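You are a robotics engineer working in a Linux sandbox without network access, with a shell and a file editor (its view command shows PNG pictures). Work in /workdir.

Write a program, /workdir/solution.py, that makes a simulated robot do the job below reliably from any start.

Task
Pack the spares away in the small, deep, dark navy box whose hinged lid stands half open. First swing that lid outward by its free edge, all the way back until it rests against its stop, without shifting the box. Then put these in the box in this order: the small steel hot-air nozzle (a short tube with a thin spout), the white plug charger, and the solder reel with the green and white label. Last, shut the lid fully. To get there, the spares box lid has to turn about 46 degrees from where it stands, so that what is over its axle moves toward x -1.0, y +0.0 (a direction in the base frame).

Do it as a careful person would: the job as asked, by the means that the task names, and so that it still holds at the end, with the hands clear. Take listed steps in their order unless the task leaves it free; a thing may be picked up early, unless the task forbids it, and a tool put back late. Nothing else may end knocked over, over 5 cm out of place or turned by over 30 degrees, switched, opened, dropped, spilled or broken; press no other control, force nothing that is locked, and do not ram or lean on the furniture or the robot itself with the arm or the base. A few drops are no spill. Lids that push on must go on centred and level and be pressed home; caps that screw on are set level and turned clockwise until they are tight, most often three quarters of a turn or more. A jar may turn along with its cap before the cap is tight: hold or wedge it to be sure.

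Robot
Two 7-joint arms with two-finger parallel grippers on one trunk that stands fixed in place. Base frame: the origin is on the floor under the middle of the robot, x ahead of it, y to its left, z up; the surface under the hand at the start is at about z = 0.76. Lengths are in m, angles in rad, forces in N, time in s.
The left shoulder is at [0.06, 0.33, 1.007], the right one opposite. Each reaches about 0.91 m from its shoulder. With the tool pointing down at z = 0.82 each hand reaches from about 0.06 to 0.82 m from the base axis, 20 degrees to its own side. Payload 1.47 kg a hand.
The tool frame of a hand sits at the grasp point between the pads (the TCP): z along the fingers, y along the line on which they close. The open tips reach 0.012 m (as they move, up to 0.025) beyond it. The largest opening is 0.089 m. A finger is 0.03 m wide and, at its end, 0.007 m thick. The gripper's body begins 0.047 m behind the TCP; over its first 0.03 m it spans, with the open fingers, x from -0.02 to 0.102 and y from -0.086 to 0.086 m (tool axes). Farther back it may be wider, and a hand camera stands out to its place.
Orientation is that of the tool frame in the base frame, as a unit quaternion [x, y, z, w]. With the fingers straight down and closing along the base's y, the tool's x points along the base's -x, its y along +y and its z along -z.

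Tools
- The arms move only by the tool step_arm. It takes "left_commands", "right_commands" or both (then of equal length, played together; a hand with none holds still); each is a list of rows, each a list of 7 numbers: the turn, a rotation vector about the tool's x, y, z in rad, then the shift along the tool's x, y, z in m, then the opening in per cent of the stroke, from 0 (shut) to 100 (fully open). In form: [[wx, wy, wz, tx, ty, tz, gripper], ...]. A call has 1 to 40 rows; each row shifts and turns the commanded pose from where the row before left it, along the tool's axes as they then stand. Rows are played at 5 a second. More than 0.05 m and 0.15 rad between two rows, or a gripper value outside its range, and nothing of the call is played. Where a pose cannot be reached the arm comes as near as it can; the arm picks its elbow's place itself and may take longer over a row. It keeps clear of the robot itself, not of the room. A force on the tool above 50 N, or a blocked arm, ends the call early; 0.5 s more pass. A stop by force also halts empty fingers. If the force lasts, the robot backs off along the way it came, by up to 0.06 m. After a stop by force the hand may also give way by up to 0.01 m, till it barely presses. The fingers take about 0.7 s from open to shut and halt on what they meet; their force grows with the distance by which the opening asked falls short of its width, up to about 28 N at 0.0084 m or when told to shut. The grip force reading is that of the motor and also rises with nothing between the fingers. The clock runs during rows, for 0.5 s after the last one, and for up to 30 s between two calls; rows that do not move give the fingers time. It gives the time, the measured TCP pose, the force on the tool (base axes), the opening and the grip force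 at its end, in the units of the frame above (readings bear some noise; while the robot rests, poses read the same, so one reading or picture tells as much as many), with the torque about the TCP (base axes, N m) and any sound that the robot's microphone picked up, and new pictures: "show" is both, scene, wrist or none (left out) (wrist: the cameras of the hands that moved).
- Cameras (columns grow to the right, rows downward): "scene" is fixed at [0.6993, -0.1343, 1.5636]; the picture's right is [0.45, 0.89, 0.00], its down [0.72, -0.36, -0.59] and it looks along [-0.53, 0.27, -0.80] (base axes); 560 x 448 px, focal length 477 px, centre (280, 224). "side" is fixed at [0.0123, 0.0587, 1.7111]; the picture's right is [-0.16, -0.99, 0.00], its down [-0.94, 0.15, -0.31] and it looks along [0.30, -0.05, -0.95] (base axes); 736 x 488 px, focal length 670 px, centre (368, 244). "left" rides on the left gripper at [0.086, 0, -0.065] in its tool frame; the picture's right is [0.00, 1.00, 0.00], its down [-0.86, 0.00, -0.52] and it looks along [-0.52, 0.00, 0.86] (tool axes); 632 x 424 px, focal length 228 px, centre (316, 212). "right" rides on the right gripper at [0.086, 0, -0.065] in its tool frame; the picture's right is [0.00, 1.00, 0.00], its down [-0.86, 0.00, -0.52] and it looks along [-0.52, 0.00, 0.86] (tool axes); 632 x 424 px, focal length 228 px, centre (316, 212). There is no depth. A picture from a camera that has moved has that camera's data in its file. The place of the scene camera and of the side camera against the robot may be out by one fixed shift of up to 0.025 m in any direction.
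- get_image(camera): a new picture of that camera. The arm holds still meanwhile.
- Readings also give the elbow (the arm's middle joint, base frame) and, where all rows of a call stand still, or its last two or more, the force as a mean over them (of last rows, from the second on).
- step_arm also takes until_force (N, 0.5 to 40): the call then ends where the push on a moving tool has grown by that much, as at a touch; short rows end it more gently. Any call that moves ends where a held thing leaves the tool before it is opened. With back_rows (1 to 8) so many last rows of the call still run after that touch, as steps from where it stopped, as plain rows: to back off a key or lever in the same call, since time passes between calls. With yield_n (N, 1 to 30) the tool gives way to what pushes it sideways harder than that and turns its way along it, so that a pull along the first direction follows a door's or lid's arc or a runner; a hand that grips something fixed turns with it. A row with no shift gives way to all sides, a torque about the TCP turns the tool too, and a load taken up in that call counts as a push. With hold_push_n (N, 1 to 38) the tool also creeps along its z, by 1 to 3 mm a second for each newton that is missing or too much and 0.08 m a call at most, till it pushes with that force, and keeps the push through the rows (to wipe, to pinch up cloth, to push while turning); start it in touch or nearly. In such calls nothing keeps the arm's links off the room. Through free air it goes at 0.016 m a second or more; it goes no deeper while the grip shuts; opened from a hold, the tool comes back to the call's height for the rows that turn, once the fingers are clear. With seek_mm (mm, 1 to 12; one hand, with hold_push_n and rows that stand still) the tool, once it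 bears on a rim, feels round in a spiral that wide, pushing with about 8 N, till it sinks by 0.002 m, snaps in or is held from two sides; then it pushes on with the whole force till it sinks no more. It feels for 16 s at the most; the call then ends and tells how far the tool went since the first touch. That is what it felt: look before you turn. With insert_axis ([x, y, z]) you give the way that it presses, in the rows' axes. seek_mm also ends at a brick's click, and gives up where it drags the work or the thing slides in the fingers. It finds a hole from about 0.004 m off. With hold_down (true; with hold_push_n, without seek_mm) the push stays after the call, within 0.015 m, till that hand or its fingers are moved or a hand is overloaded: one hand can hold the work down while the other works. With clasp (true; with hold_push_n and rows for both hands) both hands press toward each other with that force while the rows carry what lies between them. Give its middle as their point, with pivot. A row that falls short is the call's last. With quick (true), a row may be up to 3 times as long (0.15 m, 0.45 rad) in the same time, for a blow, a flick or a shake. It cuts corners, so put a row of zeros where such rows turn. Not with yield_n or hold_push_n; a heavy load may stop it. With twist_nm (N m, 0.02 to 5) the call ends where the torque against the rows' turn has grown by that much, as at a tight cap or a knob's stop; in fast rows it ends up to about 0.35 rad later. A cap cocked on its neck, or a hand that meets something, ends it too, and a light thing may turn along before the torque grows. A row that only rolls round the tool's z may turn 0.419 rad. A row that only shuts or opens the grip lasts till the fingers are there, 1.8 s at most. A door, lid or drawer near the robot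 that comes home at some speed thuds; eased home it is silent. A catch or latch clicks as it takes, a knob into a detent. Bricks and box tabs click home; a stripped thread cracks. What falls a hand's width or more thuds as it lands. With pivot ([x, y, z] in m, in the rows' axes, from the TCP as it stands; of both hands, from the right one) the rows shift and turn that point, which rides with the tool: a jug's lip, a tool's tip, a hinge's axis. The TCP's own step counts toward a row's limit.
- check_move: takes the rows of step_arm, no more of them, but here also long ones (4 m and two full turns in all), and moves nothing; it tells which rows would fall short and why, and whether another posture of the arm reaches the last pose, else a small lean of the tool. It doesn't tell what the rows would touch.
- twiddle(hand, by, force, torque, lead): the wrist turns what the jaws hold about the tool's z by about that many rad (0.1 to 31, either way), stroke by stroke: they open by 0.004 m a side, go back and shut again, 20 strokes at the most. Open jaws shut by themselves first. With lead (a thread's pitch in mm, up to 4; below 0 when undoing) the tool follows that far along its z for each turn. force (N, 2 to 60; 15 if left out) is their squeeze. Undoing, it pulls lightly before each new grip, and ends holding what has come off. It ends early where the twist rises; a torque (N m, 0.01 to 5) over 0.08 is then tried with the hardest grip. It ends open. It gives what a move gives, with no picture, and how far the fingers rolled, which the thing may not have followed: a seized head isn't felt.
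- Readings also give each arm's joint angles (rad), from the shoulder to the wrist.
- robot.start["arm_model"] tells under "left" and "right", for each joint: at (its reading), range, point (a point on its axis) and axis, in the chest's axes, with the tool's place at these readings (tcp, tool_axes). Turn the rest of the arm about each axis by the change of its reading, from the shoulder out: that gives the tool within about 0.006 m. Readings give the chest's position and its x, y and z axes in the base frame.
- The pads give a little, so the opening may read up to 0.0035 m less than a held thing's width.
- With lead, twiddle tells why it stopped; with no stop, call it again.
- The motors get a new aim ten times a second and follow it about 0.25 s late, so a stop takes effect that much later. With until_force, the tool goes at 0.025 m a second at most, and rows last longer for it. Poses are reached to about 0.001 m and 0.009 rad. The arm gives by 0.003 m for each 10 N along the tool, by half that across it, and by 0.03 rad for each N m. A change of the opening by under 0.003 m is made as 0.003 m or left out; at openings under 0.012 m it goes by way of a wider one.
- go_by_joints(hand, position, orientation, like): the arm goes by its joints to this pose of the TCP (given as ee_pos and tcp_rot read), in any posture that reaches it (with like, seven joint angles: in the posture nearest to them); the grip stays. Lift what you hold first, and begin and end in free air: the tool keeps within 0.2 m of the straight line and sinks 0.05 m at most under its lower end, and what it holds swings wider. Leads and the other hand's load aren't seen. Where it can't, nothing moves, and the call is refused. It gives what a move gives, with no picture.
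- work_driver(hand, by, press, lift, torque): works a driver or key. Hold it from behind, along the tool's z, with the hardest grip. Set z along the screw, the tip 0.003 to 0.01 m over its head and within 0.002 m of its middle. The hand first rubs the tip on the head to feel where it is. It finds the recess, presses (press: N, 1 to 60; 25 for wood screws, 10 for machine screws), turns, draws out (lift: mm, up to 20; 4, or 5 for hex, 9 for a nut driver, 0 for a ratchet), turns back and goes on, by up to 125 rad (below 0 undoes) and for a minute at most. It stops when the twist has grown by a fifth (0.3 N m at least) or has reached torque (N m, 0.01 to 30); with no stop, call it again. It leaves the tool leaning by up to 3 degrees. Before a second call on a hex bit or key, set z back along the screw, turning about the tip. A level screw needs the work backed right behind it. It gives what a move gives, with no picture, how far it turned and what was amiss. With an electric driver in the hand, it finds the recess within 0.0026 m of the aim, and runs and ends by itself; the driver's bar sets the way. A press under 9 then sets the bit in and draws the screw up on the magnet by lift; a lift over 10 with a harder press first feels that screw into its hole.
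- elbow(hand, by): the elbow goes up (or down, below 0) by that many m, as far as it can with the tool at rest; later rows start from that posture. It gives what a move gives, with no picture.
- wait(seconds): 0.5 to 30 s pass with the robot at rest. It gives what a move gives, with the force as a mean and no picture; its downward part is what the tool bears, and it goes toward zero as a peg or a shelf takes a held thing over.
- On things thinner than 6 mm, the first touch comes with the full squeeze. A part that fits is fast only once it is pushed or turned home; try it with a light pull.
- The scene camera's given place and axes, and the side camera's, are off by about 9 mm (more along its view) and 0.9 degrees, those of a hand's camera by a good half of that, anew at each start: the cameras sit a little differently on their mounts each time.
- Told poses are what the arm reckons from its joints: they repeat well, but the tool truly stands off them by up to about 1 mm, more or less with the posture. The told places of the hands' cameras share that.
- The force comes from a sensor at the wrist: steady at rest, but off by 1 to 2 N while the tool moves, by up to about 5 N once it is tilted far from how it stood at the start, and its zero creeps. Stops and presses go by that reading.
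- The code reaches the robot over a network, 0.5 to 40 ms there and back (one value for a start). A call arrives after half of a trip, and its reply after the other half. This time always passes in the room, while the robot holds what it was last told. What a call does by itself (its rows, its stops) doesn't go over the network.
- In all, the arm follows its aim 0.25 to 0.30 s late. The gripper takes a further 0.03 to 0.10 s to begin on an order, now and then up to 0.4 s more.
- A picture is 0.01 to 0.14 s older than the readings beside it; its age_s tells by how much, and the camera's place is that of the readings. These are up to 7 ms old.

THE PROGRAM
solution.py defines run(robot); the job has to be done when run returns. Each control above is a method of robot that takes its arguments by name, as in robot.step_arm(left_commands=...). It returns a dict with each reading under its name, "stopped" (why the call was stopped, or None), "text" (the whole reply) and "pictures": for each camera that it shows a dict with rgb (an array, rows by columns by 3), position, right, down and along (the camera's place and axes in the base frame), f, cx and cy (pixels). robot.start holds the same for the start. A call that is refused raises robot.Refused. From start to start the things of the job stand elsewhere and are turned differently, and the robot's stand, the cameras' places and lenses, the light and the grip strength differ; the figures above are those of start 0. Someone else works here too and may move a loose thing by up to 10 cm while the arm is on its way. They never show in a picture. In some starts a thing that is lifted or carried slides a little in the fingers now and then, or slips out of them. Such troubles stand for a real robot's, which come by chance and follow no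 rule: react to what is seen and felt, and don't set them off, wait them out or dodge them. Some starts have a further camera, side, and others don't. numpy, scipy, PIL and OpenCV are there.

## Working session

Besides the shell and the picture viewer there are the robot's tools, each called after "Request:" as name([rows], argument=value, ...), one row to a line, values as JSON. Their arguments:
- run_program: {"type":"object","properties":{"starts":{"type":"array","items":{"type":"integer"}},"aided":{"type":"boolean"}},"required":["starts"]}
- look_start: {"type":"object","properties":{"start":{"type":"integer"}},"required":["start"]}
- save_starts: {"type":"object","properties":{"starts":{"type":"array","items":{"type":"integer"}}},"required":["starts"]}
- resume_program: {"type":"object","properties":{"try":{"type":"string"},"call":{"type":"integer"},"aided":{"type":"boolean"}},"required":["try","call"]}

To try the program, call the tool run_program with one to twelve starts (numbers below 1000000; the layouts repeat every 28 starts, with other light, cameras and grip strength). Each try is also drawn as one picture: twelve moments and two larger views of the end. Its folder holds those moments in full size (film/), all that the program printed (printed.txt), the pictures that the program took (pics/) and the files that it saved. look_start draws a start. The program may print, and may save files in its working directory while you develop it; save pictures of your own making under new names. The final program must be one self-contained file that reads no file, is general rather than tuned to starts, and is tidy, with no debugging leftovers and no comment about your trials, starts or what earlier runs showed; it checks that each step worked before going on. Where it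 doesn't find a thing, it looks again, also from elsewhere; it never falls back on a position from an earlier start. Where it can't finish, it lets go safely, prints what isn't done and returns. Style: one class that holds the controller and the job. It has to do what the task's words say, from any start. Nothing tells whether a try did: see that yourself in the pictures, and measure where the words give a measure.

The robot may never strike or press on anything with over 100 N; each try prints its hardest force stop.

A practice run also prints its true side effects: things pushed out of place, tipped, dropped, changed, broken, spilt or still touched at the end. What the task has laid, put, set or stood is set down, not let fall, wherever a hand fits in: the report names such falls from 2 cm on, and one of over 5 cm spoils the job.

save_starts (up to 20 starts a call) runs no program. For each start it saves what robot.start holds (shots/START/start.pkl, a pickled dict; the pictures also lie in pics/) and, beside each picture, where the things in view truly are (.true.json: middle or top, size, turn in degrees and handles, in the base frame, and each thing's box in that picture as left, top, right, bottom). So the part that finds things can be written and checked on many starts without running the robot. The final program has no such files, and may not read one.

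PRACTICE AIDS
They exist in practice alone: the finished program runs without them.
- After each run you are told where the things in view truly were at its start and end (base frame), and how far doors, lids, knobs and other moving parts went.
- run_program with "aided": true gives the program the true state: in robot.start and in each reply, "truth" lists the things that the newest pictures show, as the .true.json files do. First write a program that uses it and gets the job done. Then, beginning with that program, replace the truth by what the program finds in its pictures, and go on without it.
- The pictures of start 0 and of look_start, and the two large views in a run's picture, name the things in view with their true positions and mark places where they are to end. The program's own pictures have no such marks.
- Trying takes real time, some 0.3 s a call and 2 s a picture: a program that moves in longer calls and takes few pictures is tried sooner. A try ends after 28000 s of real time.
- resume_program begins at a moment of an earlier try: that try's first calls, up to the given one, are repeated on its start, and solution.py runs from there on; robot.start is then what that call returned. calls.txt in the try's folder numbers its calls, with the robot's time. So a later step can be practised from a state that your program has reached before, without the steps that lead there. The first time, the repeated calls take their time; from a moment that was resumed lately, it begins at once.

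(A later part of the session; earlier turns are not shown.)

```bash
cd /workdir; cat src/a_models.py
```

```text
"""Pack the hot-air nozzle, the plug charger and the solder reel into the navy spares box.

Everything is found with the two hand cameras. Their mounts are first calibrated against the
grain of the bench; then the outlines of simple solid models are fitted to the pictures. The
box is too light to be felt, so each move near it is planned for clearance beforehand and
checked by sight afterwards. Lengths are in m, angles in rad and forces in N.
"""
import itertools
from types import SimpleNamespace

import cv2
import numpy as np
from scipy import ndimage
from scipy.optimize import least_squares
from scipy.spatial import ConvexHull
from scipy.spatial.transform import Rotation

SIDE = {"left": 1, "right": -1}
UP = np.array([0.0, 0.0, 1.0])
STROKE = 0.089
STRAIGHT_ELBOW = 0.4
EASY_REACH = 0.637

BENCH_Z = 0.76
TABLE_Z = 0.748
BENCH_AREA = (0.14, 0.88, -0.42, 0.38)
FLOOR_Z = BENCH_Z + 0.004
RIM_Z = BENCH_Z + 0.074
CLEAR_Z = 0.96
LOOK_Z = 1.03

INNER_HALF = np.array([0.047, 0.0525])
LID_THICKNESS = 0.0065
TAB_RADIUS = 0.108
LID_STOP = np.radians(100)
LID_GUESSES = np.radians([3, 30, 54, 78, 100])

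ATTEMPTS = 8
SURE = 0.65
RELEASE = 0.0045
SURVEY_POSES = np.array([[0.31, 0.14, 1.10, 3.1, 0, 0], [0.45, -0.08, 1.08, -1.6, 0.15, 0],
                         [0.55, 0.08, 1.08, 0.3, 0.3, 0]])


# ---------------------------------------------------------------- solids
# A solid is convex and given by its corners: a lower ring followed by an upper one.

def rotation(vector):
    return Rotation.from_rotvec(vector).as_matrix()


def wrap(angle):
    return (angle + np.pi) % (2 * np.pi) - np.pi


def direction(heading):
    return np.array([np.cos(heading), np.sin(heading), 0.0])


def apart(a, b):
    """The distance between two places as seen from above."""
    return np.hypot(a[0] - b[0], a[1] - b[1])


def tool_axes(yaw, pitch=0.0, roll=0.0):
    """Fingers down with the camera toward yaw; a positive pitch lifts the camera."""
    return Rotation.from_euler("ZYX", [yaw, -pitch, np.pi + roll]).as_matrix()


def grid(area, cell, z):
    x, y = np.meshgrid(np.arange(*area[:2], cell), np.arange(*area[2:], cell), indexing="ij")
    return np.dstack([x, y, np.full_like(x, z)])


def square(point, half):
    return point[0] - half, point[0] + half + 1e-6, point[1] - half, point[1] + half + 1e-6


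def oblong(x0, x1, half, z, chamfer=0.002):
    side = [(x0, half - chamfer), (x0 + chamfer, half), (x1 - chamfer, half), (x1, half - chamfer)]
    return np.array([(x, y, z) for x, y in side] + [(x, -y, z) for x, y in side[::-1]])


def circle(radius, z):
    return np.array([radius * direction(a) + z * UP for a in np.arange(16) * np.pi / 8])


def slab(x0, x1, half, z0, z1, chamfer=0.002):
    return np.r_[oblong(x0, x1, half, z0, chamfer), oblong(x0, x1, half, z1, chamfer)]


def cylinder(radius, z0, z1):
    return np.r_[circle(radius, z0), circle(radius, z1)]


def along_ring(ring, spacing=0.004):
    return np.concatenate([np.linspace(a, b, int(np.linalg.norm(b - a) / spacing) + 1, False)
                           for a, b in zip(ring, np.roll(ring, -1, axis=0))])


# ---------------------------------------------------------------- the box
# A box is (x, y, heading of its front, angle of its lid).

def box_frames(box):
    """Origin and axes of the body, and of the lid at its hinge."""
    foot, body = np.array([box[0], box[1], BENCH_Z]), rotation(box[2] * UP)
    return foot, body, foot + body @ [-0.05, 0, RIM_Z - BENCH_Z], body @ rotation([0, -box[3], 0])


def box_solids(box):
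    """Body, lid and tab."""
    foot, body, hinge, lid = box_frames(box)
    walls = np.r_[oblong(-0.0477, 0.0477, 0.0531, 0), oblong(-0.0493, 0.0493, 0.0547, 0.073)]
    return [foot + walls @ body.T,
            hinge + slab(0.0012, 0.0992, 0.0542, 0.0014, 0.0061) @ lid.T,
            hinge + slab(0.0992, 0.1066, 0.0146, 0.0013, 0.0048, 0) @ lid.T]


def box_mouth(box):
    foot, body, _, _ = box_frames(box)
    return foot + oblong(-INNER_HALF[0], *INNER_HALF, RIM_Z - BENCH_Z, 0) @ body.T


def box_points(box):
    """Points of the rim and the lid that a hand coming from above can meet."""
    _, _, hinge, lid = box_frames(box)
    body, cover, tab = box_solids(box)
    face = hinge + grid((0.004, 0.1, -0.054, 0.055), 0.009, 0).reshape(-1, 3) @ lid.T
    rings = (box_mouth(box), body[8:], cover[:8], cover[8:], tab[:8])
    return np.concatenate([face, *map(along_ring, rings)])


# ---------------------------------------------------------------- the spares
# A rest is a way in which a spare can lie, with its origin under the place to grip.
#   solids: its shape            face: the solids that look pale from above
#   level: the face's height     size: about the face's radius
#   width: the jaws' gap on it   bite: how high the finger tips hold it
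#   round: whether any yaw of the hand will do; otherwise the jaws close along its y

NOZZLE_SOLIDS = [cylinder(0.011, 0, 0.012), np.r_[circle(0.011, 0.012), circle(0.003, 0.021)],
                 cylinder(0.003, 0.021, 0.034)]
CHARGER_SOLIDS = [slab(-0.0215, 0.0215, 0.0175, 0, 0.0235, 0.003),
                  slab(0.022, 0.041, 0.0115, 0.010, 0.014, 0)]
REEL_SOLIDS = [cylinder(0.0225, 0, 0.002), cylinder(0.015, 0.002, 0.022),
               cylinder(0.0225, 0.022, 0.024)]

RESTS = {
    "nozzle": [
        SimpleNamespace(solids=NOZZLE_SOLIDS, face=NOZZLE_SOLIDS[1:2], level=0.015, size=0.010,
                        mirror=[cylinder(0.008, 0.021, 0.034)], width=0.006, bite=0.0225, offset=0.005, round=True)],
    "charger": [
        SimpleNamespace(solids=CHARGER_SOLIDS, face=CHARGER_SOLIDS[:1], level=0.02, size=0.021,
                        mirror=[], width=0.036, bite=0.011, offset=-0.005, round=False)],
    "reel": [
        SimpleNamespace(solids=REEL_SOLIDS, face=REEL_SOLIDS[::2], level=0.024, size=0.022,
                        mirror=[], width=0.045, bite=0.005, offset=-0.003, round=True)],
}


def placed(solids, position, heading):
    return [position + solid @ rotation(heading * UP).T for solid in solids]


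def spare_solids(spare):
    return placed(spare.rest.solids, spare.position, spare.heading)


def spare_points(spare):
    return np.concatenate([along_ring(ring) for solid in spare_solids(spare)
                           for ring in np.split(solid, 2)])


# ---------------------------------------------------------------- the hand

def finger_profile(gap):
    """A finger's outer side as (y, z) in the tool frame, from the tip to the knuckle."""
    swing = np.arcsin((gap / 2 - 0.009) / 0.055)
    tip = 0.055 * np.cos(swing) - 0.030
    steps = ((0, 0), (0.007, 0), (0.013, 0.009), (0.013, 0.041), (0.029, 0.0565))
    knuckle = (0.035 + 0.056 * np.sin(swing + 0.47), -0.091 + 0.056 * np.cos(swing + 0.47))
    return np.array([(gap / 2 + y, tip - z) for y, z in steps] + [knuckle])


def tip_reach(gap):
    return finger_profile(gap)[0, 1]


def hand_solids(gap):
    """Fingers, links, body, rear block, camera and wrist in the tool frame."""
    def across(profile, half):
        return np.array([(x, s * y, z) for y, z in profile for x in (-half, half) for s in (1, -1)])

    profile = finger_profile(gap)
    return [across(profile[:4], 0.015), across(profile[3:5], 0.012), across(profile[4:], 0.007),
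            oblong(-0.018, 0.018, 0.053, -0.047, 0), oblong(-0.056, 0, 0.016, -0.078, 0),
            oblong(0, 0.102, 0.025, -0.047, 0), circle(0.04, -0.075)]


def finger_solids(gap):
    """Each finger and its links on their own, as they stand in the hand camera's way."""
    profile = finger_profile(gap)
    root = (gap / 2, profile[3, 1])
    return [np.array([(x, s * y, z) for y, z in part for x in (-0.016, 0.016)])
            for part in ([*profile[:4], root], [*profile[3:], root, (0.01, -0.06)])
            for s in (1, -1)]


def swept_planes(solids):
    """Bounding planes of the room that each solid sweeps when the tool is drawn back."""
    return [np.unique(ConvexHull(np.r_[solid, solid - UP]).equations.round(6), axis=0)
            for solid in solids]


def clearance(planes, points, positions, axes):
    """For each TCP position, how near the swept solids come to any of the points."""
    points = (points @ axes).astype(np.float32)
    positions = (np.reshape(positions, (-1, 3)) @ axes).astype(np.float32)
    least = np.full(len(positions), 1.0, np.float32)
    for faces in planes:
        outside = np.full((len(positions), len(points)), -1.0, np.float32)
        for face in faces.astype(np.float32):
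            np.maximum(outside, points @ face[:3] + (face[3] - positions @ face[:3])[:, None], outside)
        least = np.minimum(least, outside.min(1, initial=1.0))
    return least
```

```bash
cd /workdir; cat src/b_vision.py
```

```text
# ---------------------------------------------------------------- views

def blur(image, sigma):
    return cv2.GaussianBlur(image, (0, 0), sigma)


def ramp(value, low, high):
    return np.clip((value - low) / (high - low), 0, 1)


def set_mount(view, mount):
    """Correct the camera's told pose by a shift and a turn in its own axes."""
    view.eye = view.told_eye + view.told_axes @ mount[:3]
    view.axes = view.told_axes @ rotation(mount[3:])


def project(view, points):
    local = (points - view.eye) @ view.axes
    return view.centre + view.f * local[..., :2] / np.maximum(local[..., 2:], 1e-3)


def cast(view, pixels, z):
    flat = (pixels - view.centre) / view.f
    rays = np.concatenate([flat, np.ones_like(flat[..., :1])], -1) @ view.axes.T
    return view.eye + rays * (z - view.eye[2]) / rays[..., 2:]


def sample(image, pixels, outside=np.nan):
    count = pixels.size // 2
    rows = np.pad(pixels.reshape(-1, 2).astype(np.float32), ((0, 1024 - count % 1024), (0, 0)))
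    values = cv2.remap(image, rows.reshape(-1, 1024, 2), None, cv2.INTER_LINEAR,
                       borderMode=cv2.BORDER_CONSTANT, borderValue=(outside,) * 4)
    return values.reshape(-1, *image.shape[2:])[:count].reshape(pixels.shape[:-1] + image.shape[2:])


def cover(view, solids, margin=0):
    """The pixels that these solids cover, widened by a margin."""
    mask = np.zeros(view.pale.shape, np.uint8)
    for solid in solids:
        corners = np.round(8 * project(view, solid)).astype(np.int32)
        cv2.fillConvexPoly(mask, cv2.convexHull(corners), 1, shift=3)
    return cv2.dilate(mask, np.ones((2 * margin + 1,) * 2, np.uint8))


def make_view(picture, hand, mount, in_the_way):
    """A picture with its camera, and its colours judged against those of the bench's wood."""
    view = SimpleNamespace(
        hand=hand, in_the_way=in_the_way, f=picture["f"],
        centre=np.array([picture["cx"], picture["cy"]]) - 0.5,
        told_eye=np.array(picture["position"], float),
        told_axes=Rotation.from_matrix(
            np.c_[picture["right"], picture["down"], picture["along"]]).as_matrix())
    set_mount(view, mount)
    rgb = picture["rgb"].astype(np.float32)
    smooth = blur(rgb, 0.6) + 4
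    bench = sample(smooth, project(view, grid(BENCH_AREA, 0.005, BENCH_Z)), 1).reshape(-1, 3)
    bench = bench[bench[:, 0] >= min(70, bench[:, 0].max())]
    warmth = bench[:, 0] / bench[:, 2]
    wood = np.median(bench[warmth >= np.percentile(warmth, 50)], axis=0)
    red, green, blue = np.moveaxis(np.log(smooth / wood), 2, 0)
    view.tone = red + green
    view.grey = blue - red
    view.linear = blur((rgb[..., 0] / wood[0]) ** 2.2, 0.4)
    view.glint = ramp((blur(rgb[..., 0], 0.8) - blur(rgb[..., 0], 3)) / wood[0], 0, 0.2)
    view.light = ramp(red, -1.0, -0.5)
    view.wood = view.light * ramp(view.grey, 0.3, 0.2)
    view.pale = ramp(view.grey, 0.12, 0.38) * ramp(view.grey, 0.95, 0.75) * ramp(blue, -0.8, -0.4)
    view.white = view.pale * ramp(blue, 0.2, 0.5)
    view.green = view.pale * ramp(green - (red + blue) / 2, 0.15, 0.35)
    view.purple = ramp(blue - green, 0.6, 0.8) * ramp(blue, -1.3, -0.9)
    return view


def hand_mask(view):
    return cover(view, view.in_the_way, 3)


def gather(views, masks, colour, points):
    """One row per view of a colour's strength at these points; NaN where it doesn't show them."""
    return np.array([sample(np.where(mask, np.float32("nan"), getattr(view, colour)),
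                            project(view, points)) for view, mask in zip(views, masks)])


def mean_seen(values, axis=0):
    return np.nansum(values, axis) / np.maximum(np.isfinite(values).sum(axis), 1)


# ---------------------------------------------------------------- calibration

def peak_offset(left, middle, right):
    return 0.5 * (left - right) / (left - 2 * middle + right - 1e-12)


def match_bench(views, reach):
    """For each pair of views, pairs of pixels that show the same spot of the bench's grain."""
    cell, half = 0.0015, 12
    plane, wide = grid(BENCH_AREA, cell, BENCH_Z), half + reach
    grain, usable = [], []
    for view in views:
        pixels = project(view, plane)
        tone = sample(view.tone, pixels, 0)
        wood = blur(sample(view.wood, pixels, 0), 1.5) > 0.6
        wood &= np.linalg.norm(plane - view.eye, axis=2) < 0.62
        wood = cv2.erode(wood.astype(np.uint8), np.ones((2 * half + 5,) * 2, np.uint8))
        usable.append(np.pad(wood[wide:-wide, wide:-wide], wide))
        grain.append(blur(tone, 1.0) - blur(tone, 6))
    matches = []
    for a, b in itertools.combinations(range(len(views)), 2):
        spots = cv2.goodFeaturesToTrack(grain[a], 60, 0.03, 12, mask=usable[a] & usable[b],
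                                        blockSize=15)
        pairs = []
        for j, i in [] if spots is None else spots[:, 0].astype(int):
            score = cv2.matchTemplate(grain[b][i - wide:i + wide + 1, j - wide:j + wide + 1],
                                      grain[a][i - half:i + half + 1, j - half:j + half + 1],
                                      cv2.TM_CCOEFF_NORMED)
            di, dj = np.unravel_index(score.argmax(), score.shape)
            if score.max() > 0.7 and 0 < di < 2 * reach and 0 < dj < 2 * reach:
                shift = np.array([di - reach + peak_offset(*score[di - 1:di + 2, dj]),
                                  dj - reach + peak_offset(*score[di, dj - 1:dj + 2]), 0])
                pairs.append([project(views[a], plane[i, j]),
                              project(views[b], plane[i, j] + cell * shift)])
        if pairs:
            matches.append((views[a], views[b], np.array(pairs)))
    return matches


def match_misses(matches, snap):
    """How far the rays of each match pass each other, on the bench or on the table around it.

    Without snap a match may also lie between the two levels, though it is drawn to the bench.
    """
    high, low = (np.concatenate([cast(a, pairs[:, 0], z) - cast(b, pairs[:, 1], z)
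                                 for a, b, pairs in matches])[:, :2] for z in (BENCH_Z, TABLE_Z))
    step = low - high
    share = np.clip(-(high * step).sum(1) / (step ** 2).sum(1), 0, 1)[:, None]
    return high + step * (share.round() if snap else 0.85 * share)


def calibrate(views):
    """Each hand camera's mount error, such that all views agree on the bench; None if they don't."""
    spread = np.array([[0.004] * 3 + [0.008] * 3] * 2 + [[0.0005] * 3 + [0.001] * 3] * len(views))

    def misses(x):
        errors = x.reshape(-1, 6) * spread
        for view, own in zip(views, errors[2:]):
            set_mount(view, errors[list(SIDE).index(view.hand)] + own)
        return match_misses(matches, snap)

    def cost(x):
        miss = misses(x) / tolerance
        return np.r_[(0.7 * miss / (1 + (miss ** 2).sum(1, keepdims=True)) ** 0.4).ravel(), x]

    x = np.zeros(spread.size)
    for reach, tolerance, snap in ((20, 0.002, False), (11, 0.0007, True)):
        matches = match_bench(views, reach)
        if len(matches) < len(views):
            return None
        x = least_squares(cost, x, ftol=1e-4).x
        miss = np.median(np.linalg.norm(misses(x), axis=1))
    return dict(zip(SIDE, x.reshape(-1, 6) * spread)) if miss < 0.0015 else None


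# ---------------------------------------------------------------- fitting outlines

def outline(view, mask, solids):
    """Points on the solids' unhidden outline, as weights of their corners, with outward normals."""
    first = np.cumsum([0, *map(len, solids)])
    weights, normals = [np.zeros((0, first[-1]))], [np.zeros((0, 2))]
    for k, solid in enumerate(solids):
        corners = project(view, solid).astype(np.float32)
        hull = cv2.convexHull(corners, returnPoints=False)[:, 0]
        hidden = mask | cover(view, solids[:k] + solids[k + 1:])
        for a, b in zip(hull, np.roll(hull, -1)):
            edge = corners[b] - corners[a]
            length = np.linalg.norm(edge)
            if not 0.3 < length < 2000:
                continue
            count = max(1, int(length / 3))
            share = (np.arange(count) + 0.5) / count
            normal = np.array([edge[1], -edge[0]]) / length
            pixels = corners[a] + share[:, None] * edge
            share = share[~sample(hidden, np.array([pixels, pixels + 3 * normal]), 1).any(0)]
            weight = np.zeros((len(share), first[-1]))
            weight[:, first[k] + a], weight[:, first[k] + b] = 1 - share, share
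            weights.append(weight)
            normals.append(np.tile(normal, (len(share), 1)))
    return np.concatenate(weights), np.concatenate(normals)


def find_edges(image, is_edge, pixels, normals, reach):
    """The sharpest fitting step along each normal, and whether there is one."""
    steps = np.arange(-reach - 2, reach + 2.1, 0.5)
    profiles = np.nan_to_num(sample(image, pixels[:, None] + steps[:, None] * normals[:, None]))
    windows = np.lib.stride_tricks.sliding_window_view(profiles, 9, axis=1)
    sharpness = np.abs(np.sqrt(windows[..., 3] + 0.01) - np.sqrt(windows[..., 5] + 0.01))
    strength = sharpness * is_edge(windows[..., 0], windows[..., -1])
    best = (strength * np.exp(-0.3 * (steps[4:-4] / reach) ** 2)).argmax(1)
    window = windows[np.arange(len(best)), best]
    inside = np.clip((window[:, -1:] - window) / (window[:, -1:] - window[:, :1] + 1e-6), 0, 1)
    offsets = steps[best] + 0.5 * (inside.sum(1) - 0.5)
    found = strength.any(1) & (best > 0) & (best < 4 * reach)
    return pixels + offsets[:, None] * normals, found


def box_edges(view, pixels, normals, reach):
    """Edges of the box; against a dark ground there is no telling."""
    edges, found = find_edges(
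        view.linear, lambda inner, outer: (inner < 0.27 * np.minimum(outer, 1)) & (outer > 0.06),
        pixels, normals, reach)
    return edges, found, sample(view.light, pixels + 3 * normals, 0) < 0.5


def spare_edges(view, pixels, normals, reach):
    """Edges of a spare, whose colour bleeds out a little; against glare there is no telling."""
    edges, found = find_edges(view.pale, lambda inner, outer: inner - outer > 0.35,
                              pixels, normals, reach)
    return edges - 0.6 * normals, found, sample(view.pale, pixels + 3 * normals, 0) > 0.5


def fit_outline(views, masks, solids_at, edges_of, guess, scale, reaches):
    """Parameters that lay the solids' outline on the edges, and a tally of the outline's points."""
    def misses(x):
        corners = np.concatenate(solids_at(x))
        return np.concatenate([((project(view, weights @ corners) - edges) * normals).sum(1)
                               for view, weights, normals, edges in found_edges])

    x = np.array(guess, float)
    for reach in reaches:
        solids, found_edges, total, blind = solids_at(x), [], 0, 0
        for view, mask in zip(views, masks):
            weights, normals = outline(view, mask, solids)
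            pixels = project(view, weights @ np.concatenate(solids))
            edges, found, no_telling = edges_of(view, pixels, normals, reach)
            found_edges.append((view, weights[found], normals[found], edges[found]))
            total, blind = total + len(found), blind + (no_telling & ~found).sum()
        x = least_squares(lambda x: np.r_[misses(x), 0.05 * (x - guess) / scale], x,
                          loss="cauchy", f_scale=reach / 5, x_scale=scale, ftol=1e-4).x
    return x, SimpleNamespace(agreeing=(np.abs(misses(x)) < 1.2).sum(), blind=blind, total=total)


# ---------------------------------------------------------------- finding things

def contrast(inside, around, radius, near, far):
    """Means of one map over a disc and of another over a ring, about every cell."""
    distance = np.hypot(*np.mgrid[-int(far):int(far) + 1, -int(far):int(far) + 1])
    disc, ring = distance <= radius, (distance >= near) & (distance <= far)
    return cv2.filter2D(inside, -1, disc / disc.sum()), cv2.filter2D(around, -1, ring / ring.sum())


def fit_box(views, guess):
    """The box near the guess, with the share and the count of outline points that agree."""
    box, tally = fit_outline(views, [hand_mask(view) for view in views], box_solids, box_edges,
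                             guess, [0.001, 0.001, 0.02, 0.01], (10, 5, 3))
    possible = -0.1 < box[3] < LID_STOP + 0.1
    return box, possible * tally.agreeing / max(tally.total - tally.blind, 1), tally.agreeing


def best_box(fits):
    return max(fits, key=lambda fit: fit[1] * fit[2])


def box_has_moved(views, box, tolerance):
    """Whether the views show enough of the box's place, and the box not in it."""
    place, tally = fit_outline(views, [hand_mask(view) for view in views],
                               lambda place: box_solids([*place, *box[2:]]), box_edges,
                               box[:2], [0.001, 0.001], (10, 5, 3))
    telling = tally.total - tally.blind
    return telling > 40 and (tally.agreeing < telling / 3
                             or np.linalg.norm(place - box[:2]) > tolerance)


def search_box(views):
    """The best fit at the largest patch that is dark in all views and has wood around it."""
    masks = [hand_mask(view) for view in views]

    def darkness(points):
        light = gather(views, masks, "light", points)
        return np.isfinite(light).any(0) * (1 - np.nan_to_num(light).max(0))

    plane = grid(BENCH_AREA, 0.005, BENCH_Z + 0.01)
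    wood = np.nan_to_num(gather(views, masks, "wood", plane)).max(0)
    dark, wooden = contrast(darkness(plane), wood, 10, 15, 18)
    spots = grid(square(plane.reshape(-1, 3)[(dark ** 2 * wooden).argmax()], 0.02), 0.005, 0)
    spots, headings, fits = spots.reshape(-1, 1, 3), np.radians(np.arange(0, 360, 10)), []
    for angle in LID_GUESSES:
        probes = np.array([np.concatenate([0.9 * solid + 0.1 * solid.mean(0)
                                           for solid in box_solids([0, 0, heading, angle])[:2]])
                           for heading in headings])
        scores = darkness(probes[:, None] + spots).mean(2)
        best = scores.max(1)
        peaks = np.flatnonzero(best == ndimage.maximum_filter1d(best, 9, mode="wrap"))
        fits += [fit_box(views, [*spots[scores[k].argmax(), 0, :2], headings[k], angle])
                 for k in peaks[np.argsort(-best[peaks])][:3]]
    return best_box(fits)


def spare_masks(views, box, inside):
    """What each view hides of the inside of the box, or else of the bench."""
    solids = box_solids(box)
    if inside:
        return [hand_mask(view) | cover(view, solids[1:]) | 1 - cover(view, [box_mouth(box)])
                for view in views]
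    return [hand_mask(view) | cover(view, solids, 2) for view in views]


def turn_to_prongs(views, masks, spare):
    """The charger's heading, toward the end at which its two prongs show."""
    lines = grid((0.027, 0.039, -0.019, 0.02), 0.00095, 0.012)[:, ::10]
    evidence = []
    for heading in (spare.heading, spare.heading + np.pi):
        points = placed([lines], spare.position, heading)[0]
        values = np.array([gather(views, masks, colour, points) for colour in ("grey", "tone")])
        steps = np.abs(np.diff(values, axis=-1))
        evidence.append(mean_seen(np.minimum(steps[..., ::2], steps[..., 1::2]).ravel()))
    return spare.heading + np.pi * np.argmax(evidence)


def fit_spare(views, masks, guess):
    """The guess brought onto the pictures, with a score from 0 to 1 for outline and colour."""
    z, rest = guess.position[2], guess.rest
    steepness = np.array([(view.eye - guess.position)[2] / np.linalg.norm(view.eye - guess.position)
                          for view in views])
    best = np.argsort(-steepness)[:5]
    mirror = placed(rest.mirror, guess.position, guess.heading)
    views, masks = [views[k] for k in best], [masks[k] for k in best]
    (x, y, heading), tally = fit_outline(
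        views, [mask | cover(view, mirror) for view, mask in zip(views, masks)],
        lambda p: placed(rest.face, [p[0], p[1], z], p[2]), spare_edges,
        [*guess.position[:2], guess.heading], [0.001, 0.001, 0.05], (7, 3, 3))
    spare = SimpleNamespace(name=guess.name, rest=rest, position=np.array([x, y, z]),
                            heading=guess.heading if rest.round else heading)
    top = spare.position + circle(0.6 * rest.size, rest.level)
    pale, white, green = (mean_seen(gather(views, masks, colour, top).ravel())
                          for colour in ("pale", "white", "green"))
    colour = {"nozzle": 1.4 * pale, "charger": white - 3 * green,
              "reel": 1.2 * pale - white + 3 * green}[spare.name]
    telling = max(tally.total - tally.blind, 0.6 * tally.total, 12 * np.sqrt(len(views)))
    spare.score = np.clip(colour, 0, 1) * tally.agreeing / telling
    return spare


def search_spare(views, masks, name, area, z):
    """The best fit of any rest of this spare on a support at height z."""
    cell, fits = 0.002, []
    for rest in RESTS[name]:
        plane = grid(area, cell, z + rest.level)
        values = gather(views, masks, "pale", plane)
        pale = mean_seen(values) * (np.isfinite(values).sum(0) >= min(2, len(views)))
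        size = rest.size / cell
        inner, outer = contrast(pale, pale, 0.8 * size, 1.3 * size, 1.3 * size + 3)
        _, wooden = contrast(pale, mean_seen(gather(views, masks, "wood", plane)) * (1 - pale),
                             size, size + 3, size + 8)
        score = (inner - outer) * (ramp(wooden, 0.05, 0.25) if z == BENCH_Z else 1)
        peaks = np.flatnonzero(score == ndimage.maximum_filter(score, 15))
        for peak in peaks[np.argsort(-score.flat[peaks])][:4]:
            position = plane.reshape(-1, 3)[peak] - rest.level * UP
            for heading in [0.0] if rest.round else np.arange(4) * np.pi / 4:
                guess = SimpleNamespace(name=name, rest=rest, position=position, heading=heading)
                fits.append(fit_spare(views, masks, guess))
    return max(fits, key=lambda spare: spare.score)


def search_in_box(views, box, name):
    """Where this spare shows in the box, if it does. Of the nozzle only the spout's rim glints."""
    colour, z, least_area = {"nozzle": ("glint", 0.034, 4e-6), "charger": ("pale", 0.024, 6e-4),
                             "reel": ("green", 0.044, 1e-4)}[name]
    plane = grid(square(box, 0.07), 0.001, FLOOR_Z + z)
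    values = gather(views, spare_masks(views, box, True), colour, plane)
    shows = (values > 0.4).sum(0) >= 2
    return plane[shows].mean(0) if shows.sum() * 1e-6 > least_area else None


def panel_points(views, box):
    """Top points of the tall blue panel: the room that looks purple from all sides."""
    masks = spare_masks(views, box, False)
    room = np.array([grid(BENCH_AREA, 0.006, z) for z in np.arange(0.84, 0.97, 0.02)])
    purple = gather(views, masks, "purple", room)
    solid = (mean_seen(purple) > 0.7) & (np.isfinite(purple).sum(0) >= 3)
    standing = ndimage.binary_dilation(solid.sum(0) >= 3)
    top = np.where(solid, room[..., 2], 0).max(0)
    return np.c_[room[0][standing][:, :2], ndimage.maximum_filter(top, 7)[standing] + 0.01]
```

```bash
cd /workdir; sed -n 1,330p src/c_job.py
```

```text
# ---------------------------------------------------------------- the arms
# A pose is (x, y, z, yaw, pitch, roll) of the TCP.

def upright(point, z, yaw):
    return np.array([point[0], point[1], z, yaw, 0.0, 0.0])


def slid_to(pose, z):
    """The pose moved along its fingers to the height z."""
    fingers = tool_axes(*pose[3:])[:, 2]
    return np.r_[pose[:3] + fingers * (z - pose[2]) / fingers[2], pose[3:]]


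def grip_pose(spare, turn, pitch, roll):
    """Where the hand, turned and leaning so, holds the spare with its tips off the ground."""
    rest, axes = spare.rest, tool_axes(spare.heading + turn, pitch, roll)
    dip = 0.015 * abs(np.sin(pitch)) + (rest.width / 2 + 0.01) * abs(np.sin(roll))
    tips = spare.position + max(rest.bite, dip + 0.0025) * UP
    return np.r_[tips - axes @ [rest.offset, 0, tip_reach(rest.width)],
                 spare.heading + turn, pitch, roll]


def held_solids(spare, turn, pitch):
    """The spare in the tool frame. Closing jaws roll it into line with themselves."""
    pose = grip_pose(spare, turn, pitch, 0.0)
    return [(solid - pose[:3]) @ tool_axes(*pose[3:]) for solid in spare_solids(spare)]


def waypoints(start, goal, step, turn=0.13):
    change = goal - start
    count = max(np.linalg.norm(change[:3]) / step, np.linalg.norm(change[3:]) / turn)
    return np.linspace(start, goal, int(count) + 2)[1:]


def arm_model(start, hand):
    model = start["arm_model"][hand]
    chest, axes = np.array(start["chest position"]), np.array(start["chest axes"])
    limits = np.array(model["range"])
    limits[3, 0] = STRAIGHT_ELBOW
    return SimpleNamespace(
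        side=SIDE[hand], at=np.array(model["at"]), limits=limits,
        points=chest + model["point"] @ axes, axes=model["axis"] @ axes,
        tcp=chest + model["tcp"] @ axes, tool=(model["tool_axes"] @ axes).T)


def bearing(arm, point):
    return np.arctan2(*(point[:2] - arm.points[0, :2])[::-1])


def within_reach(arm, pose):
    """A pose above all things, drawn toward the shoulder if the arm would have to stretch."""
    outward = direction(bearing(arm, pose))
    wrist = pose[:3] - 0.247 * tool_axes(*pose[3:])[:, 2] - 0.076 * outward - arm.points[0]
    excess = wrist @ outward - np.sqrt(EASY_REACH ** 2 - wrist[2] ** 2)
    return np.r_[pose[:3] - max(excess, 0) * (pose[2] > CLEAR_Z) * outward, pose[3:]]


def joint_margin(arm, joints):
    return -np.pi if joints is None else np.min([joints - arm.limits[:, 0], arm.limits[:, 1] - joints])


def solve_joints(arm, joints, pose):
    """The nearest joint angles for a pose, as the arm itself picks them; None if out of reach."""
    target = tool_axes(*pose[3:])
    for _ in range(12):
        turned, shift, points, axes = np.eye(3), np.zeros(3), [], []
        for point, axis, own in zip(arm.points, arm.axes,
                                    rotation(arm.axes * (joints - arm.at)[:, None])):
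            points.append(turned @ point + shift)
            axes.append(turned @ axis)
            turned, shift = turned @ own, shift + turned @ (point - own @ point)
        tcp = turned @ arm.tcp + shift
        error = np.r_[pose[:3] - tcp,
                      Rotation.from_matrix(target @ (turned @ arm.tool).T).as_rotvec()]
        if np.abs(error).max() < 0.001:
            return joints
        jacobian = np.c_[np.cross(axes, tcp - np.array(points)), axes].T
        joints = joints + jacobian.T @ np.linalg.solve(jacobian @ jacobian.T + 1e-4 * np.eye(6), error)
    return None


def elbow_up(arm, pose):
    """Joint angles for a pose with the elbow above the line from shoulder to wrist."""
    heading = bearing(arm, pose)
    guess = [-arm.side * heading, 0.1, 0, 1.6, 0, 1.44, arm.side * wrap(pose[3] - heading)]
    return solve_joints(arm, np.array(guess), pose)


def wrist_turn(arm, start, goal):
    return abs(wrap(goal[3] - bearing(arm, goal)) - wrap(start[3] - bearing(arm, start)))


def route(arm, joints, start, goal):
    """The way round to a goal that keeps the joints off their limits.

    Gives the joints' least margin, the goal with its yaw unwound, and the joints there.
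    """
    short, ways = wrap(goal[3] - start[3]), []
    for turn in (short, short - np.copysign(2 * np.pi, short)):
        end, now, margin = np.r_[goal[:3], start[3] + turn, goal[4:]], joints, np.pi
        for pose in waypoints(start, end, 0.05, 0.3):
            now = solve_joints(arm, now, within_reach(arm, pose))
            margin = min(margin, joint_margin(arm, now))
            if margin < 0:
                break
        ways.append((margin, end, now))
        if margin > 0.03:
            break
    return max(ways, key=lambda way: way[0])


def ease(arm, poses, joints=None):
    """The joints' least margin through these poses, starting from these joints or elbow up."""
    joints = elbow_up(arm, within_reach(arm, poses[0])) if joints is None else joints
    start, least = poses[0], joint_margin(arm, joints)
    for goal in poses[1:]:
        if least > 0:
            margin, start, joints = route(arm, joints, start, goal)
            least = min(least, margin)
    return least


# ---------------------------------------------------------------- the job

class SparesPacker:
    """Opens the box, packs the spares and shuts it. A RuntimeError is a setback to try again."""

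    def __init__(self, robot):
        self.robot = robot
        self.state = robot.start
        self.arms = {hand: arm_model(robot.start, hand) for hand in SIDE}
        self.opening = dict.fromkeys(SIDE, STROKE)
        self.hand = "left"
        self.parked = set()
        self.dead_ends = []
        self.settled = set()
        self.handled = set()
        self.surveys = 0
        self.mounts = None
        self.box = None
        self.panel = np.zeros((0, 3))
        self.spares = {}
        self.packed = {}
        self.held = None

    def run(self):
        steps = [("find the box", self.survey), ("open the lid", self.open_lid),
                 *((f"pack the {name}", lambda name=name: self.pack(name)) for name in RESTS),
                 ("shut the lid", self.shut_lid)]
        while steps and self.attempt(*steps[0], ATTEMPTS):
            print("Done:", steps.pop(0)[0])
            self.settled.clear()
        self.attempt("let go", self.put_back, 2)
        self.attempt("clear the hands", lambda: self.park(self.hand), 2)
        if steps:
            print("NOT DONE:", ", ".join(name for name, _ in steps))

    def attempt(self, name, step, tries):
        for _ in range(tries):
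            try:
                step()
                return True
            except (RuntimeError, self.robot.Refused) as setback:
                print(f"Setback ({name}): {setback}")
        return False

    # ------------------------------------------------------------ moving

    def tool(self, hand):
        return (np.array(self.state[hand + "_ee_pos"]),
                Rotation.from_quat(self.state[hand + "_tcp_rot"]).as_matrix())

    def pose(self, hand=None):
        position, axes = self.tool(hand or self.hand)
        yaw, pitch, roll = Rotation.from_matrix(axes).as_euler("ZYX")
        return np.r_[position, yaw, -pitch, wrap(roll - np.pi)]

    def joints(self, hand):
        return np.array(self.state[hand + "_joint angles"])

    def gap(self):
        return self.state[self.hand + "_finger_gap"]

    def play(self, poses, **options):
        """Take the working hand through these poses; gives the reason if it was stopped."""
        position, axes = self.tool(self.hand)
        rows = []
        for pose in poses:
            turned = tool_axes(*pose[3:])
            row = np.r_[Rotation.from_matrix(axes.T @ turned).as_rotvec(),
                        axes.T @ (pose[:3] - position), 100 * self.opening[self.hand] / STROKE]
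            rows.append(row.tolist())
            position, axes = pose[:3], turned
        self.parked.discard(self.hand)
        for first in range(0, len(rows), 40):
            self.state = self.robot.step_arm(**{self.hand + "_commands": rows[first:first + 40]},
                                             **options)
            if self.state["stopped"]:
                break
        self.check_grip()
        return self.state["stopped"]

    def path_to(self, goal, step):
        arm, start = self.arms[self.hand], self.pose()
        end = route(arm, self.joints(self.hand), start, goal)[1]
        return [within_reach(arm, pose) for pose in waypoints(start, end, step)]

    def check_arrival(self, goal):
        miss = np.linalg.norm((self.pose() - within_reach(self.arms[self.hand], goal))[:3])
        if self.state["stopped"] or miss > 0.008:
            self.dead_ends.append((self.hand, goal))
            raise RuntimeError(f"the {self.hand} hand did not get there "
                               f"({self.state['stopped'] or 'out of reach'})")

    def move(self, goal, step=0.04, **options):
        self.play(self.path_to(goal, step), **options)
        self.check_arrival(goal)

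    def fly(self, goal):
        """Go up and through free air to a pose, arriving with the elbow up."""
        self.rise()
        arm = self.arms[self.hand]
        pose = within_reach(arm, goal)
        self.parked.discard(self.hand)
        try:
            self.state = self.robot.go_by_joints(
                hand=self.hand, position=pose[:3].tolist(), like=elbow_up(arm, pose).tolist(),
                orientation=Rotation.from_matrix(tool_axes(*pose[3:])).as_quat().tolist())
        except self.robot.Refused:
            self.play(self.path_to(goal, 0.04))
        self.check_grip()
        self.check_arrival(goal)

    def at_height(self, z):
        return np.r_[self.pose()[:2], z, self.pose()[3:]]

    def rise(self, z=LOOK_Z):
        if self.pose()[2] < z - 0.005:
            self.move(slid_to(self.pose(), z), 0.025)

    def feel_down(self, z, force):
        """Go straight down toward z; tells whether something stopped the hand first."""
        return bool(self.play(self.path_to(self.at_height(z), 0.003), until_force=force))

    def set_jaws(self, opening):
        self.opening[self.hand] = opening
        self.state = self.robot.step_arm(
            **{self.hand + "_commands": [[0, 0, 0, 0, 0, 0, 100 * opening / STROKE]]})

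    def check_grip(self):
        """Notice a spare that has left the fingers, and where that was."""
        held = self.held
        if held and held.hand == self.hand and (
                self.gap() < 0.6 * held.spare.rest.width
                or "left the tool" in str(self.state["stopped"])):
            self.held = None
            held.spare.position[:2] = self.pose()[:2]
            held.spare.exact = False
            raise RuntimeError(f"the {held.spare.name} slipped out of the fingers")

    def park(self, hand):
        self.hand = hand
        if hand not in self.parked:
            self.fly(upright((0.34, 0.48 * SIDE[hand]), 1.12, 0.0))
            self.parked.add(hand)

    def use(self, hand):
        """Make this the working hand, with the other one out of its way."""
        self.park("left" if hand == "right" else "right")
        self.hand = hand

    # ------------------------------------------------------------ planning

    def hands_for(self, point):
        if self.held:
            return [self.held.hand]
        return sorted(SIDE, key=lambda hand: -SIDE[hand] * point[1] - 0.1 * (hand == self.hand))

    def is_dead_end(self, hand, poses):
        return any(hand == other and apart(pose, end) < 0.015
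                   and np.abs(wrap(pose - end)[3:]).max() < 0.1
                   for other, end in self.dead_ends for pose in poses)

    def choose(self, plans, purpose, joints=None):
        """The first of these plans (hand, poses, ...) that the arm can follow with ease."""
        tried = []
        for plan in itertools.islice(plans, 150):
            margin = ease(self.arms[plan[0]], plan[1], joints)
            tried.append((min(margin, 0.06) if self.is_dead_end(*plan[:2]) else margin, plan))
            if tried[-1][0] > 0.2:
                break
        margin, plan = max(tried, key=lambda pair: pair[0], default=(0, None))
        if margin < 0.05:
            raise RuntimeError(f"no hand has room to {purpose}")
        return plan

    def obstacles(self, near, but=None):
        others = [spare for name, spare in self.spares.items() if name != but]
        points = np.concatenate([box_points(self.box), self.panel, *map(spare_points, others)])
        return points[np.linalg.norm(points[:, :2] - near[:2], axis=1) < 0.14]

    def grips(self, spare):
        """Ways to grip a spare, each with a merit for room to spare and little lean."""
        rest, grips = spare.rest, []
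        points = self.obstacles(spare.position, spare.name)
        leans = np.radians([0, -10, 10, -20, 20, -30, 30])
        for play in (0.024, 0.010):
            planes = swept_planes(hand_solids(rest.width + play))
            for turn, pitch, roll in itertools.product(
                    np.arange(0, 2 * np.pi, np.pi / 12 if rest.round else np.pi), leans,
                    [0.0] if rest.round else np.radians([0, -8, 8, -16, 16])):
                pose = grip_pose(spare, turn, pitch, roll)
                axes = tool_axes(*pose[3:])
                room = clearance(planes, points, pose[:3], axes)[0]
                if room > 0.001 and (pose[:3] + axes @ [0.102, 0, -0.047])[2] > BENCH_Z + 0.015:
                    merit = (min(room, 0.008) + 0.1 * min(room, 0.02) + 0.15 * play
                             - 0.012 * abs(pitch) - 0.016 * abs(roll))
                    grips.append(SimpleNamespace(merit=merit, room=room, angles=(turn, pitch, roll),
                                                 opening=rest.width + play))
        return sorted(grips, key=lambda grip: -grip.merit)

    def slots(self, spare, solids):
        """Poses at which a spare held so would stand in the box as (room, pose), the best first.

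        The nozzle goes to a front corner, the charger to the middle and the reel on the charger.
        """
        foot, body, _, _ = box_frames(self.box)
        support, wishes, pull, enough = FLOOR_Z, [foot], 0.02, 0.008
        if spare.name == "nozzle":
```

```bash
cd /workdir; sed -n 331,660p src/c_job.py
```

```text
            wishes, pull, enough = box_mouth(self.box)[[2, 5]], 0.2, 0.0035
        elif spare.name == "reel":
            support, wishes, pull = FLOOR_Z + 0.024, [self.packed["charger"]], 0.8
        z = support + np.concatenate(solids)[:, 2].max()
        planes = swept_planes(hand_solids(spare.rest.width + RELEASE) + solids)
        points = self.obstacles(foot, spare.name)
        points = points[points[:, 2] > support + 0.002]
        options = []
        for yaw in self.box[2] + np.radians(np.arange(-110, 111, 10)):
            best, axes = np.zeros(2), tool_axes(yaw)
            for half, cell in ((0.03, 0.006), (0.0045, 0.0015)):
                local = grid(square(best, half), cell, z - BENCH_Z).reshape(-1, 3)
                spots = foot + local @ body.T
                room = clearance(planes, points, spots, axes)
                middles = spots + axes @ solids[0].mean(0)
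                astray = np.linalg.norm((middles[:, None] - wishes)[..., :2], axis=2).min(1)
                merit = np.minimum(room, enough) - pull * astray
                k = merit.argmax()
                best = local[k]
            if room[k] > -0.001:
                options.append((merit[k], room[k], upright(spots[k], z, yaw)))
        return [option[1:] for option in sorted(options, key=lambda option: -option[0])]

    def plan_pick(self, spare):
        """A hand and a grip with room both where the spare lies and in the box."""
        hands, slots, plans = self.hands_for((spare.position[:2] + self.box[:2]) / 2), {}, []
        for grip in self.grips(spare)[:24 if spare.rest.round else 8]:
            turn, pitch, _ = grip.angles
            hold = (0.0 if spare.rest.round else turn, pitch)
            if hold not in slots:
                slots[hold] = self.slots(spare, held_solids(spare, *hold))[:3]
            pose = grip_pose(spare, *grip.angles)
            for (rank, hand), (order, (room, slot)) in itertools.product(enumerate(hands),
                                                                         enumerate(slots[hold])):
                merit = (grip.merit + 1.5 * min(room, 0.004) - 0.0005 * (rank + order)
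                         - 0.0003 * wrist_turn(self.arms[hand], pose, slot))
                poses = [slid_to(pose, LOOK_Z), pose, slid_to(pose, CLEAR_Z), slid_to(slot, CLEAR_Z), slot]
                plans.append((merit, (hand, poses, grip)))
        plans.sort(key=lambda pair: -pair[0])
        return self.choose((plan for _, plan in plans), f"take the {spare.name}")

    # ------------------------------------------------------------ looking

    def look(self):
        self.state = self.robot.wait(seconds=0.5)
        picture = self.robot.get_image(camera=self.hand)["pictures"][self.hand]
        position, axes = self.tool(self.hand)
        solids = finger_solids(self.gap())
        if self.held and self.held.hand == self.hand:
            solids += self.held.solids
        mount = self.mounts[self.hand] if self.mounts else np.zeros(6)
        return make_view(picture, self.hand, mount, [position + solid @ axes.T for solid in solids])

    def survey(self):
        """Look over the whole bench with both hands, each time from somewhat other places."""
        shift = np.array([0.03, 0.02, 0, 0.4, 0, 0]) * (0, 1, -1)[self.surveys % 3]
        self.surveys += 1
        views = []
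        for hand in SIDE:
            self.use(hand)
            for pose in SURVEY_POSES + shift:
                self.fly(pose * [1, SIDE[hand], 1, SIDE[hand], 1, 1])
                views.append(self.look())
        self.mounts = self.mounts or calibrate(views)
        if not self.mounts:
            raise RuntimeError("the cameras do not agree on the bench")
        if not self.locate_box(views):
            raise RuntimeError("the box is not to be seen")
        self.panel = panel_points(views, self.box)
        self.locate_spares(views)

    def observe(self, point):
        """Look down on a place from three sides and note what stands there now."""
        hand, poses = self.choose(
            ((hand, [upright(point, LOOK_Z, bearing(self.arms[hand], point) + turn + aside)
                     for turn in (-2.0, 0.0, 2.0)])
             for aside in (0, 0.5, -0.5) for hand in self.hands_for(point)), "look")
        self.use(hand)
        views = []
        for pose in poses:
            self.fly(pose)
            views.append(self.look())
        if point is self.box or box_has_moved(views, self.box, 0.004):
            if not self.locate_box(views):
                self.survey()
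        self.locate_spares(views, point)
        return views

    def locate_box(self, views):
        """Fit the box where it last stood, or else wherever the views show it."""
        fits = [fit_box(views, [*self.box[:3], angle]) for angle in LID_GUESSES
                if self.box is not None]
        if not fits or best_box(fits)[1] < 0.75:
            fits.append(search_box(views))
        box, share, count = best_box(fits)
        if share > 0.6 and count > 100:
            self.box = box
        return self.box is box

    def locate_spares(self, views, point=None):
        """Note the spares on the bench, the big ones first, as they may pass for the nozzle.

        A place is exact enough to grip at if a survey gave it, or views from right above it.
        """
        masks = spare_masks(views, self.box, False)
        area, least_score = (BENCH_AREA, 0.3) if point is None else (square(point, 0.18), SURE)
        for name in ("charger", "reel", "nozzle"):
            if name in self.packed or (self.held and self.held.spare.name == name):
                continue
            spare, known = search_spare(views, masks, name, area, BENCH_Z), self.spares.get(name)
            if spare.score < least_score:
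                continue
            if name == "charger":
                spare.heading = turn_to_prongs(views, masks, spare)
            spare.exact = spare.score > SURE and (point is None or apart(spare.position, point) < 0.05)
            if spare.exact or not known or apart(spare.position, known.position) > 0.005:
                self.spares[name] = spare
            masks = [mask | cover(view, spare_solids(spare), 3) for view, mask in zip(views, masks)]

    def check_box(self, view, tolerance):
        """Make sure that the box stands as last seen; a doubt found groundless is not repeated."""
        if "box" not in self.settled and box_has_moved([view], self.box, tolerance):
            before = self.box
            self.observe(self.box)
            if apart(self.box, before) < 0.002:
                self.settled.add("box")
            raise RuntimeError("the box seemed to have moved")

    def check_spare(self, view, spare):
        """The same for a spare that the hand is about to take."""
        masks = spare_masks([view], self.box, False)
        seen = max(fit_spare([view], masks, spare),
                   search_spare([view], masks, spare.name, square(spare.position, 0.03), BENCH_Z),
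                   key=lambda fit: fit.score)
        if spare.name not in self.settled and (
                seen.score < 0.3 or apart(seen.position, spare.position) > 0.007):
            if self.home_in(spare.name) and apart(self.spares[spare.name].position, spare.position) < 0.003:
                self.settled.add(spare.name)
            raise RuntimeError(f"the {spare.name} seemed to have moved")

    def over_box(self, point):
        foot, body, _, _ = box_frames(self.box)
        return bool((np.abs((point - foot) @ body)[:2] < INNER_HALF).all())

    def home_in(self, name):
        """Look at a spare's supposed place, and at any better lead; tells whether it is found."""
        tried = None
        for _ in range(3):
            spare = self.spares.get(name)
            if spare is not tried and not spare.exact and not self.over_box(spare.position):
                self.observe(spare.position)
            tried = spare
        return name in self.spares and self.spares[name].exact

    def find(self, name):
        """Look for a spare where it last was, in the box and all over the bench.

        Gives the spare if it is on the bench, and None if it is in the box.
        """
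        last = self.spares.get(name)
        if self.home_in(name):
            return self.spares[name]
        if name in self.handled:
            inside = search_in_box(self.observe(self.box), self.box, name)
            if inside is not None:
                self.spares[name], self.packed[name] = last, inside
                return None
        self.survey()
        if self.home_in(name):
            return self.spares[name]
        if name not in self.handled or not self.over_box(last.position):
            raise RuntimeError(f"the {name} is not to be seen")
        print(f"The {name} left the hand over the box and is nowhere on the bench")
        self.spares[name], self.packed[name] = last, last.position
        return None

    # ------------------------------------------------------------ the lid

    def lid_point(self, angle, radius, thickness=0.0):
        _, _, hinge, lid = box_frames([*self.box[:3], angle])
        return hinge + lid @ [radius, 0, thickness]

    def stroke(self, points):
        """Bring a shut hand down to the first of these TCP points and sweep it along the rest."""
        planes = swept_planes(hand_solids(0.0))
        yaws = [self.box[2], self.box[2] + np.pi]
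        yaws = [yaw for yaw in yaws if clearance(planes, self.panel, points, tool_axes(yaw)).min() > 0]
        hand, poses = self.choose(
            ((hand, [upright(points[0], LOOK_Z, yaw), *(np.r_[point, yaw, 0, 0] for point in points)])
             for yaw in yaws for hand in self.hands_for(self.box)), "reach the lid")
        self.use(hand)
        self.fly(poses[0])
        self.set_jaws(0.0)
        self.check_box(self.look(), 0.004)
        self.move(poses[1], 0.015)
        if len(poses) > 2 and self.play(poses[2:]):
            raise RuntimeError("the hand was stopped at the lid")

    def open_lid(self):
        """Push the tab on the lid's free edge back along its arc until the lid is at its stop."""
        for _ in range(3):
            if self.box[3] > LID_STOP - np.radians(1.5):
                return
            if self.box[3] < np.radians(40):
                raise RuntimeError("the lid has fallen shut")
            front = direction(self.box[2])
            angles = np.linspace(self.box[3], LID_STOP + np.radians(0.3), 20)
            arc = [self.lid_point(angle, TAB_RADIUS) + 0.015 * front + 0.013 * UP for angle in angles]
            self.stroke([arc[0] + 0.012 * front, arc[0] + 0.005 * front, *arc, arc[-1], arc[-1],
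                         arc[-1] + 0.015 * front])
            self.observe(self.box)
        raise RuntimeError("the lid is not at its stop")

    def shut_lid(self):
        """Swing the lid down from behind, then press its free edge home past the catch."""
        def tip_on_lid(angle):
            return (self.lid_point(angle, 0.093, LID_THICKNESS) - 0.015 * direction(self.box[2])
                    + tip_reach(0.0) * UP)

        if self.box[3] > np.radians(10):
            arc = [tip_on_lid(angle) for angle in np.linspace(self.box[3], np.radians(12), 30)]
            self.stroke([arc[0] - 0.014 * direction(self.box[2]) + 0.004 * UP, *arc])
            self.observe(self.box)
            if self.box[3] > np.radians(10):
                raise RuntimeError("the lid is still up")
        self.stroke([tip_on_lid(0) + 0.02 * UP])
        shut = tip_on_lid(0)[2]
        for force in (10, 20, 30, 40, 40):
            self.feel_down(shut - 0.025, force)
            self.move(self.at_height(shut + 0.01), 0.005)
            if self.feel_down(shut - 0.004, 3) and self.pose()[2] < shut + 0.002:
                self.rise()
                return
            self.move(self.at_height(shut + 0.01), 0.005)
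        raise RuntimeError("the lid does not go home")

    # ------------------------------------------------------------ the spares

    def pack(self, name):
        if self.held:
            self.observe(self.box)
        else:
            spare = self.find(name)
            if not spare:
                return
            if self.box[3] < LID_STOP - np.radians(5):
                self.open_lid()
            self.pick(spare)
        self.put_in_box()
        if self.find(name):
            raise RuntimeError(f"the {name} is not in the box")

    def pick(self, spare):
        spare.exact = False
        hand, (above, pose, *_), grip = self.plan_pick(spare)
        self.use(hand)
        self.fly(above)
        self.opening[hand] = grip.opening
        for z in (CLEAR_Z, pose[2] + 0.04):
            self.move(slid_to(pose, z), 0.03)
            view = self.look()
            self.check_box(view, 0.008)
            self.check_spare(view, spare)
        self.move(pose, 0.005, until_force=6)
        self.set_jaws(0.0)
        if abs(self.gap() - spare.rest.width) > 0.004:
            self.set_jaws(grip.opening)
            raise RuntimeError(f"the fingers did not close on the {spare.name}")
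        self.handled.add(spare.name)
        self.held = SimpleNamespace(hand=hand, spare=spare, turn=grip.angles[0], origin=pose,
                                    solids=held_solids(spare, *grip.angles[:2]))

    def carry(self, goal):
        """Take the held spare to over a goal, no higher than what is in the way demands."""
        planes = swept_planes(hand_solids(self.gap()) + self.held.solids)
        for z in np.arange(max(0.90, self.pose()[2]), LOOK_Z + 0.02, 0.02):
            start = slid_to(self.pose(), z)
            end = route(self.arms[self.hand], self.joints(self.hand), start, slid_to(goal, z))[1]
            if all(clearance(planes, self.obstacles(pose, self.held.spare.name), pose[:3],
                             tool_axes(*pose[3:]))[0] > 0.008 for pose in waypoints(start, end, 0.02)):
                break
        self.rise(z)
        self.move(slid_to(goal, z), 0.025)

    def set_down(self, goal):
        """Lower the held spare until it is borne, and let go of it there."""
        self.move(slid_to(goal, goal[2] + 0.022), 0.005, until_force=6)
        for force in (2.5, 5):
            borne = self.play(self.path_to(slid_to(goal, goal[2] - 0.004), 0.003), until_force=force)
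            if not borne or self.pose()[2] < goal[2] + 0.003:
                break
        spare, self.held = self.held.spare, None
        self.set_jaws(max(self.gap() + RELEASE, 0.012))
        self.move(slid_to(goal, goal[2] + 0.07), 0.01)
        self.rise()

    def put_in_box(self):
        held, spare = self.held, self.held.spare
        self.hand = held.hand
        plans = ((held.hand, [self.pose(), self.at_height(CLEAR_Z), slid_to(slot, CLEAR_Z), slot])
                 for _, slot in self.slots(spare, held.solids))
        slot = self.choose(plans, f"put the {spare.name} in the box", self.joints(held.hand))[1][-1]
        self.carry(slot)
        self.check_box(self.look(), 0.004)
        self.set_down(slot)
        middle = slot[:3] + tool_axes(slot[3]) @ held.solids[0].mean(0)
        spare.position, spare.heading = np.r_[middle[:2], FLOOR_Z], slot[3] - held.turn

    def put_back(self):
        """Set whatever is still held down where it was taken from."""
        if self.held:
            self.hand = self.held.hand
            self.carry(self.held.origin)
            self.set_down(self.held.origin)


def run(robot):
    SparesPacker(robot).run()
```

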